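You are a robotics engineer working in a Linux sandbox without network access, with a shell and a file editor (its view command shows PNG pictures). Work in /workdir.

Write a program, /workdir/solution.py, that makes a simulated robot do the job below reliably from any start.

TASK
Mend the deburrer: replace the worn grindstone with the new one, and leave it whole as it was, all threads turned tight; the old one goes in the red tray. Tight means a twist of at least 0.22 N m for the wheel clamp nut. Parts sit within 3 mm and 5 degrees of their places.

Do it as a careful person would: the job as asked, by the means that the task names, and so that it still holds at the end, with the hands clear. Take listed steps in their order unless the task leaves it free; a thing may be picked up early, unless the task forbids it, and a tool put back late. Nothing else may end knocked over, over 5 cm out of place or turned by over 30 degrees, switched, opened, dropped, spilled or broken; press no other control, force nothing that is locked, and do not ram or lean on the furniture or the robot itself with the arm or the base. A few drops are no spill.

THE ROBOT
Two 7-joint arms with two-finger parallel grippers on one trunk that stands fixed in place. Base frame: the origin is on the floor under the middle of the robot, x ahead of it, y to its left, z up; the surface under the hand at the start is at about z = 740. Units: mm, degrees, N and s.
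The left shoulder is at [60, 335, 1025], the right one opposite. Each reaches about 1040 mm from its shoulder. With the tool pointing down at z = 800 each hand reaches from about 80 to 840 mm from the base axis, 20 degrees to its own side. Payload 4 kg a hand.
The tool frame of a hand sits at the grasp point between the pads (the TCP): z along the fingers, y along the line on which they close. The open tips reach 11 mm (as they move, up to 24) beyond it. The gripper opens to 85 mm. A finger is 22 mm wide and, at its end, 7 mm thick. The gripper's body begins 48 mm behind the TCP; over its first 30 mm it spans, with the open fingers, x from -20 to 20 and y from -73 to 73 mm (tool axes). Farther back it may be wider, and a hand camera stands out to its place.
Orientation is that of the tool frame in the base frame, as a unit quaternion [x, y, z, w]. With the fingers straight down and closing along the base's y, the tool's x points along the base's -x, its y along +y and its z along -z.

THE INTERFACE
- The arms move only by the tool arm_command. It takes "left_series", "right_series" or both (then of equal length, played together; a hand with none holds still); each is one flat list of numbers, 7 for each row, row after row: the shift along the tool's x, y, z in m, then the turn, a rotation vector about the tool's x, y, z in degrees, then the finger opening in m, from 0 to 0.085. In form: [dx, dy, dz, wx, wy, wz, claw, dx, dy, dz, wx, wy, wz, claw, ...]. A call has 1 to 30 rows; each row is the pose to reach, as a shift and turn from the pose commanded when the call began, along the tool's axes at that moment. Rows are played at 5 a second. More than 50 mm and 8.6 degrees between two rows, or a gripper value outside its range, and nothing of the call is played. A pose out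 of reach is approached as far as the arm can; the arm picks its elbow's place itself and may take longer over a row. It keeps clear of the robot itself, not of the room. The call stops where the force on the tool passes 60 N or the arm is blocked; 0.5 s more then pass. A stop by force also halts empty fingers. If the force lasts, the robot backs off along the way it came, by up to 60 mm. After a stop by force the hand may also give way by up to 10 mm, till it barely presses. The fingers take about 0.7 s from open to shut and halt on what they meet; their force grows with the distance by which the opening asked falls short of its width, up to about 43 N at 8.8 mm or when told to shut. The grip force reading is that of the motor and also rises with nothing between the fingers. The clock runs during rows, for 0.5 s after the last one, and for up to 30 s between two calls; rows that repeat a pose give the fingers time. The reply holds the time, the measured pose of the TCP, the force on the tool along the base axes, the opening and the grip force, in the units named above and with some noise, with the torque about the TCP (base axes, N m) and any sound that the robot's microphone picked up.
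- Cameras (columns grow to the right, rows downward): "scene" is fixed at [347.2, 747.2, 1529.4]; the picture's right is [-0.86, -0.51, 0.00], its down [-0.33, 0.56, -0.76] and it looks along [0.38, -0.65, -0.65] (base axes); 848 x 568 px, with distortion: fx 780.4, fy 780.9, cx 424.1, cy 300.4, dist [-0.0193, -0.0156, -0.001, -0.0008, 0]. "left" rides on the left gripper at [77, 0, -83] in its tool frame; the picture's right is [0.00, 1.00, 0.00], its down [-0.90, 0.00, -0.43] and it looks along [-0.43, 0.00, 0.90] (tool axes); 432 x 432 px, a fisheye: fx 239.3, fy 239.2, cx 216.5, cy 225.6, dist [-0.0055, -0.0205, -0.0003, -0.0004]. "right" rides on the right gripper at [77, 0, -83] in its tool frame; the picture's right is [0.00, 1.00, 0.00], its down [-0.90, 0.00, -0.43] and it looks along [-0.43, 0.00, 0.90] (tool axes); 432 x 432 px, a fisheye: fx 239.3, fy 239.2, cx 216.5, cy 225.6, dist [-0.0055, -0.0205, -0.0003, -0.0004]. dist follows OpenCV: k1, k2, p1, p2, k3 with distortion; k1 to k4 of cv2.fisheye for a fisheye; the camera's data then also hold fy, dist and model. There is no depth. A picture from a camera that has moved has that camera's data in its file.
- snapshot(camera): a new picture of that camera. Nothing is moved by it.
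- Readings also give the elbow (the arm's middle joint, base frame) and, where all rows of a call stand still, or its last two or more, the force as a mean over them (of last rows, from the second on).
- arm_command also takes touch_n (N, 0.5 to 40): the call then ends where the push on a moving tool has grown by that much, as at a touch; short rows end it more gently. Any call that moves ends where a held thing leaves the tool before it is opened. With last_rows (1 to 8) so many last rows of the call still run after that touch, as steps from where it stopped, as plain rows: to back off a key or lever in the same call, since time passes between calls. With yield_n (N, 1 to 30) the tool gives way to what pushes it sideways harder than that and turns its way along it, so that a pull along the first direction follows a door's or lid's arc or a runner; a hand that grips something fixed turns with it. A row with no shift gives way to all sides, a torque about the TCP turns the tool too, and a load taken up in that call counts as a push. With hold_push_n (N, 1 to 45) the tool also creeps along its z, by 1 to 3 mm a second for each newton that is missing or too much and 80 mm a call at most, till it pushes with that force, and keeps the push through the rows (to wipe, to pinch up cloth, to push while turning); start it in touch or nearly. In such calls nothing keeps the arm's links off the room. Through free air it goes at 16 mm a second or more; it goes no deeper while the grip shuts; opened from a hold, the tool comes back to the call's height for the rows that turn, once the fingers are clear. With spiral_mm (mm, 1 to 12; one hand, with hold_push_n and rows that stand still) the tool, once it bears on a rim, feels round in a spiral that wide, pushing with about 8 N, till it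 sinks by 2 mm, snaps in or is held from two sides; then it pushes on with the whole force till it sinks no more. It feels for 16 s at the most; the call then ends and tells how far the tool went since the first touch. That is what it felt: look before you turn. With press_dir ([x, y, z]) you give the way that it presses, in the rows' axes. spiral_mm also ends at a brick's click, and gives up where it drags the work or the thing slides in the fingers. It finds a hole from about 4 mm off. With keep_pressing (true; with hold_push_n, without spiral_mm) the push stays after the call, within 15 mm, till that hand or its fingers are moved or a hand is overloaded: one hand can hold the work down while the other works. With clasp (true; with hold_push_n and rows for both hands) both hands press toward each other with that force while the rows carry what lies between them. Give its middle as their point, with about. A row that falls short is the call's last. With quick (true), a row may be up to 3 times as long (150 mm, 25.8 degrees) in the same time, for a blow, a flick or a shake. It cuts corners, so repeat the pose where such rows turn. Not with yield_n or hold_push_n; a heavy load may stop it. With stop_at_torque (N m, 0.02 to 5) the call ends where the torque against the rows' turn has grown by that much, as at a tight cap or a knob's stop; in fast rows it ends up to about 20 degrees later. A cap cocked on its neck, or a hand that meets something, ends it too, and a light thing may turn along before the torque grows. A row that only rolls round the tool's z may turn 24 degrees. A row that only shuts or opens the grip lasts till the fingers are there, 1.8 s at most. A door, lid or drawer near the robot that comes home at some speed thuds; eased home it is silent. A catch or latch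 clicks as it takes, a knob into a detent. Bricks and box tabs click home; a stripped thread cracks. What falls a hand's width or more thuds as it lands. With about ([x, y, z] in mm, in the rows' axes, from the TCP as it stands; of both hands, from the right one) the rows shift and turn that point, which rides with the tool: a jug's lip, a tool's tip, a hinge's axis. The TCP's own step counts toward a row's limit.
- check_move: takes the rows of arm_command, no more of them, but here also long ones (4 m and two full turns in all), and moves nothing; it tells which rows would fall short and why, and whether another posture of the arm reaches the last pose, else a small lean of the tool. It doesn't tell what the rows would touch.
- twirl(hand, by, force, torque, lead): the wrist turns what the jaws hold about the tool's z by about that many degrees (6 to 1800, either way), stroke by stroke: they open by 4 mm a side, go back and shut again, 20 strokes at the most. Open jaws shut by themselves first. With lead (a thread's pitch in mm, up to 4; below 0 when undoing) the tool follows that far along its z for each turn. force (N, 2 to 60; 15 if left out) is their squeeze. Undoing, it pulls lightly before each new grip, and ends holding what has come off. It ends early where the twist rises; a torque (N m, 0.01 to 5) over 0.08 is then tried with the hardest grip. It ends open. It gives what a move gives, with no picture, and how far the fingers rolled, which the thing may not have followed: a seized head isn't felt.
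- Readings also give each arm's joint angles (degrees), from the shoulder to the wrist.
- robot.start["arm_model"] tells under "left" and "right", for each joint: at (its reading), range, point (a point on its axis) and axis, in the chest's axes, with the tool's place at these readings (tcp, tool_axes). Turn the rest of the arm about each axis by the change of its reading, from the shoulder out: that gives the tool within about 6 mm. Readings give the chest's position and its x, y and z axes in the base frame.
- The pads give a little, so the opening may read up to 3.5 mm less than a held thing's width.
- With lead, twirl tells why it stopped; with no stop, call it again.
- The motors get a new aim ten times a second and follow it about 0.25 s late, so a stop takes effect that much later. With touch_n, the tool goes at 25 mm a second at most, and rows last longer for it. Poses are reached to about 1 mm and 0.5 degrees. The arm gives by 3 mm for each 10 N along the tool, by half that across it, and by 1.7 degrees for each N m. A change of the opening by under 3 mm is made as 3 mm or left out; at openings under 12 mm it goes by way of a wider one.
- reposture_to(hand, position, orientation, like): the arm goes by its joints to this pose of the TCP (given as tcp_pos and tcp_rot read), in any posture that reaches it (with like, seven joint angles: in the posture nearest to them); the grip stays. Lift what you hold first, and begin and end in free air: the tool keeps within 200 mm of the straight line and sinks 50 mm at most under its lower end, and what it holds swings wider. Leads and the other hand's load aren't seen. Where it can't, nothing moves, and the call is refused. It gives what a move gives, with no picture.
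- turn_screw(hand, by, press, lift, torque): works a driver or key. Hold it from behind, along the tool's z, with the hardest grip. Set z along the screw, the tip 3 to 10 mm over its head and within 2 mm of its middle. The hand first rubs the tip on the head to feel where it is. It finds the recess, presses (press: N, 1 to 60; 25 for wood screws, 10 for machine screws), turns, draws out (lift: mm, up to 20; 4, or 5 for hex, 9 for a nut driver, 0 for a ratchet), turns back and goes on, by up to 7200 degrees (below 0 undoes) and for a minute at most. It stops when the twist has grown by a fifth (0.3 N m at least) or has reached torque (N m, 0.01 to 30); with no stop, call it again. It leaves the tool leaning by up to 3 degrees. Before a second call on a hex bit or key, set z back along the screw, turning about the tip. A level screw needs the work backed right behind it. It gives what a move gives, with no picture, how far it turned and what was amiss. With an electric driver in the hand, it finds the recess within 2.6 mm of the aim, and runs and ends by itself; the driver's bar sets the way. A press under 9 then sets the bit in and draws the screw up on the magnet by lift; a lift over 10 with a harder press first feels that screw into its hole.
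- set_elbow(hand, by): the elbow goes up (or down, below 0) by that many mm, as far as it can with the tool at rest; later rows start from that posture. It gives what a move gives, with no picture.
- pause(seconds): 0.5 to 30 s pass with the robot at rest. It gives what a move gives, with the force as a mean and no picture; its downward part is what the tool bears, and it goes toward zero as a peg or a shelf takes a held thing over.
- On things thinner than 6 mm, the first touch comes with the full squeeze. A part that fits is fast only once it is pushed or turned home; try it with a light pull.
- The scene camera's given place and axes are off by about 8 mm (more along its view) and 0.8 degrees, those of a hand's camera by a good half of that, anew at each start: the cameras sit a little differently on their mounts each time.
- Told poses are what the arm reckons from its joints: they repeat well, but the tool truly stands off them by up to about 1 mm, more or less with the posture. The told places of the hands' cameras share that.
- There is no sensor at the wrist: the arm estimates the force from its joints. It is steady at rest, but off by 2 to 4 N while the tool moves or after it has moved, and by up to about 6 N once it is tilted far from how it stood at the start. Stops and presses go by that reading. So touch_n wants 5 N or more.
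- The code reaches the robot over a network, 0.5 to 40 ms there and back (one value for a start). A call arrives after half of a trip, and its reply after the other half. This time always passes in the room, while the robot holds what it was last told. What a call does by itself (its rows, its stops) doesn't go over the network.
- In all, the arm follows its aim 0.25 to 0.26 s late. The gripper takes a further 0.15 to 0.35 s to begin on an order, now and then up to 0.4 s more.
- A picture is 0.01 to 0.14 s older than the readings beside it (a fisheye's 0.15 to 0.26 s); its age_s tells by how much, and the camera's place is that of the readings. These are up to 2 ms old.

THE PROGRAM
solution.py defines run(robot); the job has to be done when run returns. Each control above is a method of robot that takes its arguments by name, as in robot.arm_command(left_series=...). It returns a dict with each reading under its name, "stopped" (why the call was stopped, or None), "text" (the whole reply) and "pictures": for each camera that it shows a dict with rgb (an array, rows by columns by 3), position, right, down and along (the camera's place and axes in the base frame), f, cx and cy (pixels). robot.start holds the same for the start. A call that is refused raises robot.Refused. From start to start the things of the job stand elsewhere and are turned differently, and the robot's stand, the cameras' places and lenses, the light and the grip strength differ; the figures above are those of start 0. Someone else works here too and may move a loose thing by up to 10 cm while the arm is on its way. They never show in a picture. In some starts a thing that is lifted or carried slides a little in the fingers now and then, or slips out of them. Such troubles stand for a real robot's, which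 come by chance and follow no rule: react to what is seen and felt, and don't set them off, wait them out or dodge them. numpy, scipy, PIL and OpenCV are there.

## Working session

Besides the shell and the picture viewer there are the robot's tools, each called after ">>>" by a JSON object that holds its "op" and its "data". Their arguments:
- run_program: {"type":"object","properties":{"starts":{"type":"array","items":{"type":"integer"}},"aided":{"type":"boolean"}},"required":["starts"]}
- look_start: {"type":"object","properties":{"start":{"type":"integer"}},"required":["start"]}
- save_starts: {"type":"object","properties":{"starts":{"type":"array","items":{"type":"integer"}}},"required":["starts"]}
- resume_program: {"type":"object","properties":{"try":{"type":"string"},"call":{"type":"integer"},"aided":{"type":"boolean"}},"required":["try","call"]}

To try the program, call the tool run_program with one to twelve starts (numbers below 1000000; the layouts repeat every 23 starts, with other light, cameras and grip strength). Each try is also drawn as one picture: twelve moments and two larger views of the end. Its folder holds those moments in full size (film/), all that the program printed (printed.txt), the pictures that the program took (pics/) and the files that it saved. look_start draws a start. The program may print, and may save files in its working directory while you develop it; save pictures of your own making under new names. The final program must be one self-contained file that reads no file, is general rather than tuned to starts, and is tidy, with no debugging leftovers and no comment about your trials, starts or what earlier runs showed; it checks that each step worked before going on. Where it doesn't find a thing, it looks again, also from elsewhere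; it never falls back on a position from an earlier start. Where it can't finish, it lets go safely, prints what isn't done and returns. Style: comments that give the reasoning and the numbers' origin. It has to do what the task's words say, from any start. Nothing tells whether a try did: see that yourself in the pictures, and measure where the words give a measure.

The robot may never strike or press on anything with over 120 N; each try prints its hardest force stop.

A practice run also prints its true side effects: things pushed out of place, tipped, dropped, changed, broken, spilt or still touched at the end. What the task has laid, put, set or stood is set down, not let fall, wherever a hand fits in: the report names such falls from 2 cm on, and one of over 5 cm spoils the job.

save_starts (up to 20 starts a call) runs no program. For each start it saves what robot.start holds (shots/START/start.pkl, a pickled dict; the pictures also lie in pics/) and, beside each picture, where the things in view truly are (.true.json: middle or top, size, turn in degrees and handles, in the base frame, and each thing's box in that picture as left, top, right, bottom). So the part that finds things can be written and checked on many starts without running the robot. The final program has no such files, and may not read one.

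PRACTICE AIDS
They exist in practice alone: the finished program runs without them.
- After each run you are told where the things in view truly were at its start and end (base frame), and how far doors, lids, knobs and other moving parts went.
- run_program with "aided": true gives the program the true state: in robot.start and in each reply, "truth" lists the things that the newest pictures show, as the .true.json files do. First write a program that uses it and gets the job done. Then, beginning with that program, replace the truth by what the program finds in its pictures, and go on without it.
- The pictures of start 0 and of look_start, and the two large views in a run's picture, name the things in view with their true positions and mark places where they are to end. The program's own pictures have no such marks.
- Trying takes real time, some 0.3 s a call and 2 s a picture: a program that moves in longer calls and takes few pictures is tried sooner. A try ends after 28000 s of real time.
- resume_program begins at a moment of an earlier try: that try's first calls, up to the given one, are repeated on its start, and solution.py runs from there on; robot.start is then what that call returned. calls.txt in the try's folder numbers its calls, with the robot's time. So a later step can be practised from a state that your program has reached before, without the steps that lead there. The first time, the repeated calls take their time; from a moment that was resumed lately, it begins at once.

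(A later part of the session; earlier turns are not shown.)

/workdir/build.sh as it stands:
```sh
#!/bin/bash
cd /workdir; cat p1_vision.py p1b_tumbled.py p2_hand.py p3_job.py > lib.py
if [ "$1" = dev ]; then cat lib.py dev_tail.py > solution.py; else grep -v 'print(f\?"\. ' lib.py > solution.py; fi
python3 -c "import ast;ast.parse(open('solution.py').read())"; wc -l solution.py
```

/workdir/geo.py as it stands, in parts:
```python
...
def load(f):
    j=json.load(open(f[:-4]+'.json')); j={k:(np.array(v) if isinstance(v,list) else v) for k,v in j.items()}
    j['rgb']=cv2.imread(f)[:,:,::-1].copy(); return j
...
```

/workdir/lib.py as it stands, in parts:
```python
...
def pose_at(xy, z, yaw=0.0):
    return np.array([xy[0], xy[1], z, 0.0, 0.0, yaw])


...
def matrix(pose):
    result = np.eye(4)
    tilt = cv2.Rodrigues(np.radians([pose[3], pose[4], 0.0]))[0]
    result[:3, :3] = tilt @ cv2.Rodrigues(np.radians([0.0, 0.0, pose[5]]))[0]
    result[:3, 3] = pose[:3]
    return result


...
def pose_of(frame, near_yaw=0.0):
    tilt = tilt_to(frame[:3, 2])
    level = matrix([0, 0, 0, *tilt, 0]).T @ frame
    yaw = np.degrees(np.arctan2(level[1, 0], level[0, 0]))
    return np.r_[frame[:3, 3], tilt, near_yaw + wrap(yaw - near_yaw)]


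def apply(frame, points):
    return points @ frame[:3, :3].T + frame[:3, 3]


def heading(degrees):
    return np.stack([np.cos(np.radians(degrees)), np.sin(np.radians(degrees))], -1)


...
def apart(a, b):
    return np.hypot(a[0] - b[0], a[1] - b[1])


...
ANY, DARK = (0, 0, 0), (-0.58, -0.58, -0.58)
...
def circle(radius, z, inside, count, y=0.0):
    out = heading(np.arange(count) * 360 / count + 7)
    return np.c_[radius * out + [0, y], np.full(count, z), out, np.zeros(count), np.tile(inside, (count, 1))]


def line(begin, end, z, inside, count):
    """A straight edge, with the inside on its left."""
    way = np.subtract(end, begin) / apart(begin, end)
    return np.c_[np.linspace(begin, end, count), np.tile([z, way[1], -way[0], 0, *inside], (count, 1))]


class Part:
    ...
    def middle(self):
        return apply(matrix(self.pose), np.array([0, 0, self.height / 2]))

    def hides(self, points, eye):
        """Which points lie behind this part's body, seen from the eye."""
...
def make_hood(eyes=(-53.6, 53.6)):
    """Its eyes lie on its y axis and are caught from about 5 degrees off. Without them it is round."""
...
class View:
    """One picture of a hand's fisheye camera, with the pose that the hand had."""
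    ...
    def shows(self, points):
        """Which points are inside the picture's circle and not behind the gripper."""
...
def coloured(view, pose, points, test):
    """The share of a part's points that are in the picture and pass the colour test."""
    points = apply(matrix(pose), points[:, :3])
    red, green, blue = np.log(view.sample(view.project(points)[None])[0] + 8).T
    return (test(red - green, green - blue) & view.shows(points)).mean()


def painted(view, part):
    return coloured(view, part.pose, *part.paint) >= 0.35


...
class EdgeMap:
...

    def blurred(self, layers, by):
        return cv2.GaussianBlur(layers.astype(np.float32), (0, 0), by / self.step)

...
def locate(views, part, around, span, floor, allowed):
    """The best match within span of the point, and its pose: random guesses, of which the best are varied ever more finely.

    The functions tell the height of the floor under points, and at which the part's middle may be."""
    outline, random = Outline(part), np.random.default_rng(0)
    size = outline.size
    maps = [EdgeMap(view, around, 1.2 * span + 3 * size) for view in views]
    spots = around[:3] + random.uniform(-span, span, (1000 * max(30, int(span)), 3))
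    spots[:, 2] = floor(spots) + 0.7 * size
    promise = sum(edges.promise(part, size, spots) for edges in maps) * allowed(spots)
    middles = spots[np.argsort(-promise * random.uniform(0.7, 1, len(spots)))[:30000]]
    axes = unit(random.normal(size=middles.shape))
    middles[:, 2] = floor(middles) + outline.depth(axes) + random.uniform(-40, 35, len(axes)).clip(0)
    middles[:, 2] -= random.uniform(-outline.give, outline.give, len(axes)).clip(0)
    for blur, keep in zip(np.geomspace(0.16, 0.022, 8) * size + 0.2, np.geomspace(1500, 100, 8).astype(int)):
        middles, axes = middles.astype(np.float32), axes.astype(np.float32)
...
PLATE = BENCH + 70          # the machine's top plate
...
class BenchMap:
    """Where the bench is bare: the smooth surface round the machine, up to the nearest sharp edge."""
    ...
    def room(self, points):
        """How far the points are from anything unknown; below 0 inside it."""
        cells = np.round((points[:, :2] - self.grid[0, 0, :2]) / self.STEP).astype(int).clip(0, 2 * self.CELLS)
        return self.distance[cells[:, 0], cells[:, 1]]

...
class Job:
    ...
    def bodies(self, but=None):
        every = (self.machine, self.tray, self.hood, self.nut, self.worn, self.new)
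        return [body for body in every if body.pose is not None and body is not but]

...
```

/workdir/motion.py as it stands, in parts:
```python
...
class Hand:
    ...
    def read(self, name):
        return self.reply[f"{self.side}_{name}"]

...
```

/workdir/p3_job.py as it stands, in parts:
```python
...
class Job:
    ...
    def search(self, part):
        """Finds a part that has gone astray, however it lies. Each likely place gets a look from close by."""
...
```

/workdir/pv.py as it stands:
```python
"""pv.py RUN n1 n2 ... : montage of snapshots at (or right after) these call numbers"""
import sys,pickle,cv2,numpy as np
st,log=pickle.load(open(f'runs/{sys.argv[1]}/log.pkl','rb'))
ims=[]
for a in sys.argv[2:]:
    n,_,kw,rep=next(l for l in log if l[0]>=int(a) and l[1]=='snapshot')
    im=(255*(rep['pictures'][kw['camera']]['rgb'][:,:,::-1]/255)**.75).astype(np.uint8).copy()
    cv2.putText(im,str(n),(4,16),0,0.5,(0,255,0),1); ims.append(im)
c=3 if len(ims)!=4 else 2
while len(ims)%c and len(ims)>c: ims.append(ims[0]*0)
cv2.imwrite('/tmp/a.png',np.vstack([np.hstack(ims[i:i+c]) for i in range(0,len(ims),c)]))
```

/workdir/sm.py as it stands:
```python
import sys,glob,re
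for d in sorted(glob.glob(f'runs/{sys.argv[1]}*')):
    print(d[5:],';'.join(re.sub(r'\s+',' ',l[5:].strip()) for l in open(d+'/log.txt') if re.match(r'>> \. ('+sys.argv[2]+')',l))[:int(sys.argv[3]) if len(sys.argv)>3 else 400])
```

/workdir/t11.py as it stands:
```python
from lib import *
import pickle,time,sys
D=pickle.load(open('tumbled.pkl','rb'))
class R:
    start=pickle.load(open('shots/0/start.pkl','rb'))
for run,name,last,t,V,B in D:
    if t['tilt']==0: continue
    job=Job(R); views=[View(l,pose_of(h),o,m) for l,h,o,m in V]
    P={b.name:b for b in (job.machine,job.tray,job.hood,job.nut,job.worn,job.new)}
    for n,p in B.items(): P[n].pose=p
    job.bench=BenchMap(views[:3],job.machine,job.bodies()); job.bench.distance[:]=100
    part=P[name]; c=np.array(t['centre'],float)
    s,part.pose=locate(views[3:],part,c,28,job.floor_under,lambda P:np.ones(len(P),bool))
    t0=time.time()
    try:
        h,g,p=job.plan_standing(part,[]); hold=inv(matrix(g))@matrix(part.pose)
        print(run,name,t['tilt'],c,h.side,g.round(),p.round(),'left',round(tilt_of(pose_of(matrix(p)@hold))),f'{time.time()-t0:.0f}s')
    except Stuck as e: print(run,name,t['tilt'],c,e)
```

```bash
cd /workdir && cat > t18.py <<'E'
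from lib import *
import pickle,glob
class R: start=pickle.load(open('shots/0/start.pkl','rb'))
for f in sys.argv[1:] if (sys:=__import__('sys')) else []:
  for run,n,name,around,span,t,V,B,grid,dist in pickle.load(open(f'/tmp/far_{f}.pkl','rb')):
    if name!='nut': continue
    job=Job(R); views=[View(l,pose_of(h),o,m) for l,h,o,m in V]
    P={b.name:b for b in (job.machine,job.tray,job.hood,job.nut,job.worn,job.new)}
    for k,p in B.items(): P[k].pose=p
    job.bench=BenchMap.__new__(BenchMap); job.bench.grid,job.bench.distance=grid,dist
    part=P[name]; self=job
    taken = [(body.middle, 0.8 * body.width if body is not self.hood else 40) for body in self.bodies(part) if body.width]
    def allowed(points):
        free = np.all([np.linalg.norm(points - middle, axis=1) > 0.7 * size for middle, size in taken], 0)
        return free & (self.bench.room(points) > 5 if self.bench else True)
    out=f"{run} {n} {t['centre']} t{t['tilt']}"
    for _ in range(4):
        score,part.pose=locate(views,part,around,span,job.floor_under,allowed)
        e=np.linalg.norm(part.middle-t['centre']); out+=f"|{score:.2f} {part.middle.round()} p{np.mean([painted(v,part) for v in views]):.1f}"+('+' if e<15 else '')
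        taken.append((part.middle,1.5*part.drums[0][1]))
        if e<15: break
    print(out)
E
export OMP_NUM_THREADS=1 OPENBLAS_NUM_THREADS=1
python3 t18.py 024_start9 024_start12 024_start10 > /tmp/o1 & python3 t11.py; wait; cat /tmp/o1; python3 pv.py 024_start9 232 236 239
```

```text
0 hood 90 [535. 211. 779.] left [551. 172. 793.  18.   7. 113.] [495. 122. 831. -43.  42.  45.] left 10 1s
0 nut 101 [685.  38. 827.] left [692.  45. 841.   2.  -2. 228.] [447.  41. 768.  43. -42. 225.] left 30 3s
1 hood 90 [ 503. -193.  779.] left [ 503. -146.  786.  -43.   -0.   90.] [480. 114. 833.   0. -30.   0.] left 20 2s
2 hood 90 [386. 284. 779.] left [423. 266. 794.   8.  18. 155.] [541.  73. 831. -52.  30.  60.] left 10 1s
2 worn stone 48 [ 695. -319.  772.] right [ 682. -318.  785.    1.  -46.  -29.] [534.  62. 769.  -0.   0.  -0.] left 0 2s
3 hood 54 [541. 101. 796.] no hand can take the hood as it lies
3 nut 101 [477.  65. 757.] left [469.  49. 766.  44. -20. 245.] [448. -30. 770.   8. -29.  15.] left 20 3s
4 hood 90 [454. 101. 779.] left [490. 128. 788. -24.  32.  37.] [480. 114. 833.   0. -30.   0.] left 20 1s
4 nut 101 [565. -82. 757.] left [546. -83. 767.   2. -44.   2.] [461. -59. 770. -13. -48. 165.] left 0 3s
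5 hood 90 [511.   7. 779.] left [547.  -7. 792.  -0.  -1. 159.] [484.  75. 831. -58. -15. 105.] left 30 1s
5 nut 180 [619. -90. 820.] no hand can take the nut as it lies
5 worn stone 44 [ 694. -265.  771.] left [ 680. -264.  782.   -1.  -53.   -1.] [468. 159. 769.  -0. -10.  -0.] left 0 2s
6 hood 90 [427.  61. 779.] right [ 448.   94.  784.  -48.  -36. -145.] [399. 111. 831.  15.  58. -15.] left 30 1s
6 nut 180 [381.   8. 750.] left [373.   3. 768.  23. -35.  36.] [601. 221. 768. -52.  30.  60.] left 80 3s
6 worn stone 51 [ 624. -152.  767.] right [ 628. -148.  783.   -5.    8. -149.] [ 587.  208.  766.   11.  -39. -165.] left 0 1s
7 hood 90 [513.  84. 779.] left [551. 111. 785. -53.  23.  10.] [480. 114. 833.   0. -30.   0.] left 20 1s
7 worn stone 4 [614. -35. 840.] left [613. -34. 858.  -3.  -2.   2.] [616. 210. 769.  -0.   0.   0.] left 0 2s
8 hood 75 [ 920. -171.  773.] left [ 909. -130.  789.  -42.  -41.   57.] [480.  64. 833.  -0. -30.  -0.] left 10 1s
9 hood 141 [516. -25. 781.] no hand can take the hood as it lies
9 worn stone 44 [ 693. -262.  770.] right [ 683. -264.  785.    8.  -35.  -42.] [ 615.  157.  769.   10.   -3. -105.] left 0 2s
024_start9 241 [681.0, -142.0, 757.0] t101|0.25 [ 584. -297.  759.] p1.0|0.25 [ 718. -250.  757.] p1.0|0.24 [ 717. -309.  757.] p1.0|0.25 [738. 114. 788.] p1.0
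024_start9 263 [681.0, -142.0, 757.0] t101|0.25 [738. -85. 784.] p0.7|0.25 [736. -46. 774.] p0.7|0.24 [736. -69. 775.] p0.7|0.24 [736. -21. 774.] p0.7
024_start9 284 [681.0, -142.0, 757.0] t101|0.26 [741.  16. 797.] p0.7|0.24 [739. -37. 794.] p0.7|0.24 [739.  -2. 791.] p0.7|0.24 [737. -26. 777.] p0.7
024_start9 310 [681.0, -142.0, 757.0] t101|0.20 [1073.  -67.  775.] p1.0|0.19 [1080.  -80.  760.] p1.0|0.19 [998. -63. 763.] p1.0|0.28 [766. 154. 786.] p0.7
024_start12 232 [270.0, 1.0, 757.0] t101|0.25 [ 484. -340.  757.] p1.0|0.24 [ 617. -313.  759.] p1.0|0.24 [757.  30. 795.] p0.7|0.25 [ 484. -358.  757.] p1.0
024_start12 259 [270.0, 1.0, 757.0] t101|0.34 [ 636. -120.  782.] p0.7|0.33 [636. -59. 784.] p0.7|0.33 [640. -99. 787.] p0.7|0.31 [636. -39. 788.] p1.0
024_start12 302 [270.0, 1.0, 757.0] t101|0.24 [493. -76. 825.] p1.0|0.26 [ 492. -105.  825.] p1.0|0.23 [ 483. -342.  758.] p1.0|0.22 [ 490. -327.  764.] p1.0
024_start12 347 [270.0, 1.0, 757.0] t101|0.22 [ 637. -113.  783.] p0.3|0.22 [637. -88. 783.] p0.3|0.21 [646. -63. 757.] p0.7|0.21 [638. -31. 785.] p0.3
024_start12 373 [270.0, 1.0, 757.0] t101|0.18 [700. 122. 798.] p0.7|0.17 [712.  98. 757.] p0.7|0.21 [696. 121. 783.] p0.3|0.16 [705. 123. 764.] p0.7
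024_start12 415 [270.0, 1.0, 757.0] t101|0.41 [270.  -1. 759.] p0.6+
024_start12 446 [387.0, 29.0, 750.0] t0|0.53 [386.  29. 751.] p1.0+
024_start10 158 [409.0, -48.0, 756.0] t100|0.29 [579.  28. 783.] p1.0|0.28 [653. -27. 825.] p1.0|0.29 [580. 248. 775.] p1.0|0.28 [576. -56. 783.] p1.0
024_start10 207 [457.0, -43.0, 750.0] t0|0.55 [457. -43. 750.] p1.0+
```

View /tmp/a.png

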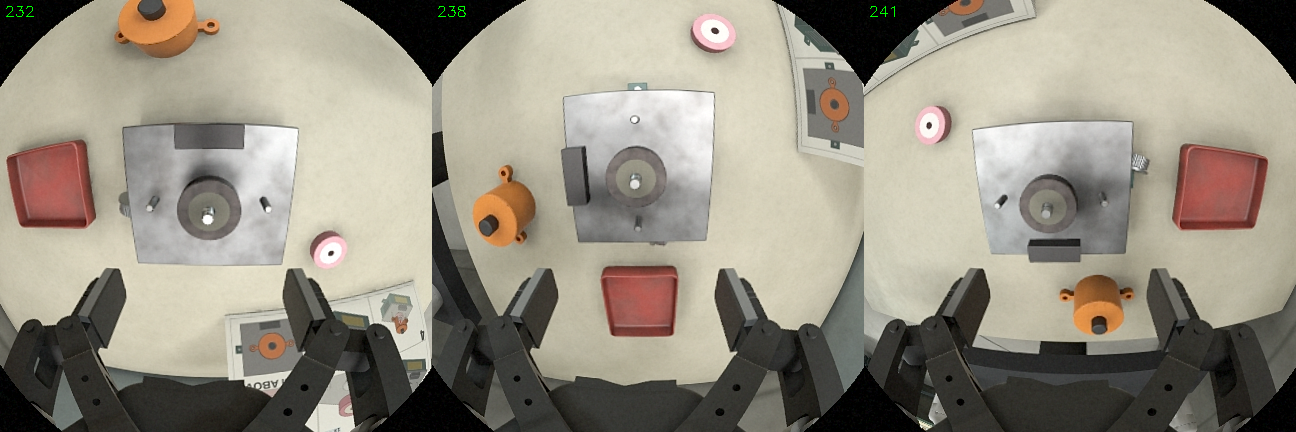

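```bash
cd /workdir && cat > t19.py <<'E'
from lib import *
import pickle,glob,sys
class R: start=pickle.load(open('shots/0/start.pkl','rb'))
def sets():
    for f in sorted(glob.glob('/tmp/far_*.pkl')):
        for run,n,name,around,span,t,V,B,grid,dist in pickle.load(open(f,'rb')):
            if name=='nut' and t['tilt']>5: yield run,n,name,around,span,t,V,B,grid,dist
for i,(run,n,name,around,span,t,V,B,grid,dist) in enumerate(sets()):
    if i%2!=int(sys.argv[1]): continue
    job=Job(R); views=[View(l,pose_of(h),o,m) for l,h,o,m in V]
    P={b.name:b for b in (job.machine,job.tray,job.hood,job.nut,job.worn,job.new)}
    for k,p in B.items(): P[k].pose=p
    job.bench=BenchMap.__new__(BenchMap); job.bench.grid,job.bench.distance=grid,dist
    part=P[name]; self=job
    taken = [(body.middle, 0.8 * body.width if body is not self.hood else 40) for body in self.bodies(part) if body.width]
    def allowed(points):
        free = np.all([np.linalg.norm(points - middle, axis=1) > 0.7 * size for middle, size in taken], 0)
        return free & (self.bench.room(points) > 5 if self.bench else True)
    c=np.array(t['centre']); vis=sum(v.shows(c[None])[0] for v in views)
    out=f"{run[4:]} {n} {c} t{t['tilt']} v{vis}"
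    if np.abs(c-around[:3])[:2].max()>span or not vis: print(out,'out'); continue
    for _ in range(4):
        score,part.pose=locate(views,part,around,span,job.floor_under,allowed)
        e=np.linalg.norm(part.middle-t['centre']); out+=f"|{score:.2f}"+('+' if e<18 else '')
        taken.append((part.middle,1.5*part.drums[0][1]))
        if e<18: break
    print(out)
E
cp p1b_tumbled.py /tmp/p1b_keep.py
export OMP_NUM_THREADS=1 OPENBLAS_NUM_THREADS=1
(python3 t19.py 0 & python3 t19.py 1; wait) | sort > /tmp/o0
python3 - <<'E'
def sub(f,a,b):
    s=open(f).read(); assert s.count(a)==1,(f,a,s.count(a)); open(f,'w').write(s.replace(a,b))
sub('p1b_tumbled.py',"""    def blurred(self, layers, by):
""","""    def drop_lines(self, length):
        \"\"\"Takes out the edges that run on straight for this long, such as the plate's and the tray's.\"\"\"
        cells = int(length / self.step / 2)
        for angle in range(0, 180, 6):
            stroke = np.zeros((2 * cells + 1,) * 2, np.float32)
            ends = np.round(cells * (1 + np.outer([-1, 1], heading(angle)[::-1]))).astype(int)
            cv2.line(stroke, *ends.tolist(), 1.0)
            along = (self.ways[..., :2] @ heading(2 * angle)).astype(np.float32)
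            straight = cv2.filter2D((along > 0.3).astype(np.float32), -1, stroke / stroke.sum()) > 0.85
            covered = cv2.filter2D(straight.astype(np.float32), -1, stroke) > 0.5
            self.ways[covered & (along > 0), :2] = 0

    def blurred(self, layers, by):
""")
sub('p1b_tumbled.py',"""    spots = around[:3] + random""","""    for edges in maps if span > 100 else ():
        edges.drop_lines(4 * size)
    spots = around[:3] + random""")
E
./build.sh dev; time (python3 t19.py 0 & python3 t19.py 1; wait) | sort > /tmp/o1; paste /tmp/o0 <(sed 's/.* v[0-9]//' /tmp/o1)
```

```text
1523 solution.py
start10 158 [409. -48. 756.] t100 v3|0.29|0.28|0.29|0.28	|0.28+
start11 251 [723. 192. 757.] t101 v3|0.38+	|0.37+
start11 278 [419.  44. 750.] t180 v3|0.62+	|0.61+
start11 299 [381. -39. 750.] t180 v3|0.60+	|0.60+
start11 328 [469. -26. 757.] t101 v3|0.37+	|0.38+
start12 232 [270.   1. 757.] t101 v2|0.25|0.24|0.24|0.25	|0.43+
start12 259 [270.   1. 757.] t101 v0 out	 out
start12 302 [270.   1. 757.] t101 v2|0.24|0.26|0.23|0.22	|0.33+
start12 347 [270.   1. 757.] t101 v0 out	 out
start12 373 [270.   1. 757.] t101 v0 out	 out
start12 415 [270.   1. 757.] t101 v3|0.41+	|0.39+
start5 232 [ 375. -121.  757.] t101 v3|0.33+	|0.34+
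start6 156 [254. -47. 750.] t180 v3|0.57+	|0.57+
start6 185 [348. -38. 757.] t101 v3|0.36+	|0.37+
start7 163 [800.  83. 750.] t180 v3|0.50+	|0.50+
start7 190 [798. 103. 750.] t180 v3|0.72+	|0.71+
start7 220 [465. -42. 757.] t101 v3|0.33+	|0.33+
start9 241 [ 681. -142.  757.] t101 v3|0.25|0.25|0.24|0.25	|0.21|0.17|0.21|0.16
start9 263 [ 681. -142.  757.] t101 v0 out	 out
start9 284 [ 681. -142.  757.] t101 v1|0.26|0.24|0.24|0.24	|0.21|0.19|0.17|0.16
start9 310 [ 681. -142.  757.] t101 v0 out	 out
real	1m36.644s
user	2m18.633s
sys	0m6.812s
```

```bash
cd /workdir
python3 sm.py 021 'tracked|tray' 500 | sed 's/0\. 0\. 0\.//g'; python3 sm.py 024 'tracked|tray' 500| sed 's/0\. 0\. 0\.//g'; python3 ev.py 021 | grep -i 'tray'
```

```text
021_start58 tray [ 1.6 -0.6  -0.1];tracked tray [ -1.5 -29.  -0.1]
021_start59 tray [0.8 1.1  0.2]
021_start60 tray [1.1 1.2  0.1];tracked tray [ -1.3 -27.8  -0. ]
021_start61 tray [1.5 1.5  0. ];tracked tray [ -0.1 -26.3  0.2]
021_start62 tray [ 1.1 -1.  0.1];tracked tray [-0.1 40.4  -0.6]
021_start63 tray [0.2 1.7  0.1];tracked tray [ 0.5 -29.6  0.3]
021_start64 tray [-0.1 0.7  0.4]
021_start65 tray [1.1 1.3  0.2];tracked tray [ -1.6 -28.1  -0.5]
021_start69 tray [-1.4 -1.3  0.2]
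021_start70 tracked hood [ 55. 18.8  -12.8]
021_start71 tray [-1.2 -1.2  0.3]
021_start72 tray [-1.3 -0.1  -0.2]
024_start10 tray [0. 1.  0.1]
024_start11 tray [-2.6 -0.1  -0.5]
024_start12 tray [ 0.1 1.5  -0. ];tracked tray [ -0.9 -32.6  -0.3]
024_start5 tray [0.5 2.1  0.2]
024_start6 tray [-0.3 1.5  -0.1];tracked tray [ 0.7 -34.1  -0.8]
024_start7 
024_start8 
024_start9 
   Stopped: the hand doesn't get round the worn stone. Not done: put the worn stone in the tray, fit the new stone, put the nut on
```

```bash
cd /workdir && for r in 58 62; do grep -n -B3 "tracked tray" runs/021_start$r/log.txt | cut -c1-110; done; n=$(grep -B1 "tracked tray" runs/021_start58/log.txt | head -1 | cut -d' ' -f1); echo $n; python3 pv.py 021_start58 $n; cp /tmp/a.png /tmp/b.png;  n=$(grep -B1 "tracked tray" runs/021_start62/log.txt | head -1 | cut -d' ' -f1); python3 pv.py 021_start62 $n; python3 -c "
import cv2,numpy as np
cv2.imwrite('/tmp/a.png',np.hstack([cv2.imread('/tmp/b.png'),cv2.imread('/tmp/a.png')]))"
```

```text
201-194 343.2 arm_c r [689.8, -390.3, 979.6] [-0.0, 0.0, -29.9] F[1.6, 0.6, 1.0] w85.1 e[376, -409, 1291] j7=1
202-195 346.7 arm_c l [581.9, 26.3, 989.6] [-0.2, 0.0, -5.8] F[0.1, 1.8, -1.6] w85.1 e[320, 199, 1328] j7=153.
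203-197 snap left | grindstone[675, 102, 750]y32t0 wheel hood[387, 29, 783]y-90t0 wheel clamp [531, 127, 750]y
204:>> . tracked tray [ -1.5 -29.    0.    0.    0.   -0.1]
200-193 336.3 arm_c r [689.6, -340.7, 979.6] [-0.1, -0.3, -25.5] F[0.3, 0.7, 0.6] w85.0 e[393, -444, 1256] j7=
201-194 339.8 arm_c l [580.0, 40.3, 990.2] [-0.0, -0.3, -4.6] F[-1.9, 0.4, -0.4] w84.7 e[306, 194, 1338] j7=15
202-196 snap left | grindstone[674, 83, 750]y21t0 wheel hood[388, 80, 783]y-91t0 wheel clamp [370, -129, 750]y
203:>> . tracked tray [-0.1 40.4  0.   0.   0.  -0.6]
197
```

View /tmp/a.png

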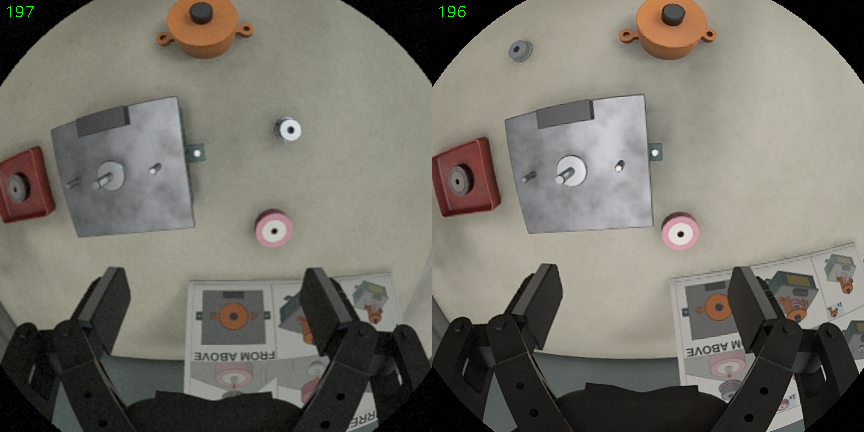

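```bash
cd /workdir && cat > t20.py <<'E'
from lib import *
import pickle,collections
np.set_printoptions(suppress=True,linewidth=200)
D=pickle.load(open('spindle.pkl','rb')); R=[]
for run,n,(l,h,o,m),mp,on in D:
    v=View(l,pose_of(h),o,m)
    if apart(h[:3,3],mp)>40 or not on['hood']: continue
    p=make_hood(); row=[]
    for turn in (0,6,14,30):
        p.pose=pose_at(mp,PLATE,mp[5]+turn); vals=[]
        for y in (-53.6,53.6):
            pts=circle(7,14.4,ANY,12,y)[:,:3]; w=apply(matrix(p.pose),pts); ok=v.shows(w)&~p.hides(w,v.eye)
            vals.append((coloured(v,p.pose,pts,orange),ok.mean()))
        row+= [max(vals[0][0],vals[1][0]),min(vals[0][0],vals[1][0])]
    R.append(row)
R=np.array(R); print(R.min(0).round(2),R.max(0).round(2),np.percentile(R,10,axis=0).round(2),sep='\n')
E
python3 t20.py
```

```text
[0.75 0.75 0.5  0.33 0.33 0.25 0.   0.  ]
[0.83 0.83 0.92 0.67 0.67 0.42 1.   0.  ]
[0.75 0.75 0.5  0.42 0.42 0.25 0.03 0.  ]
```

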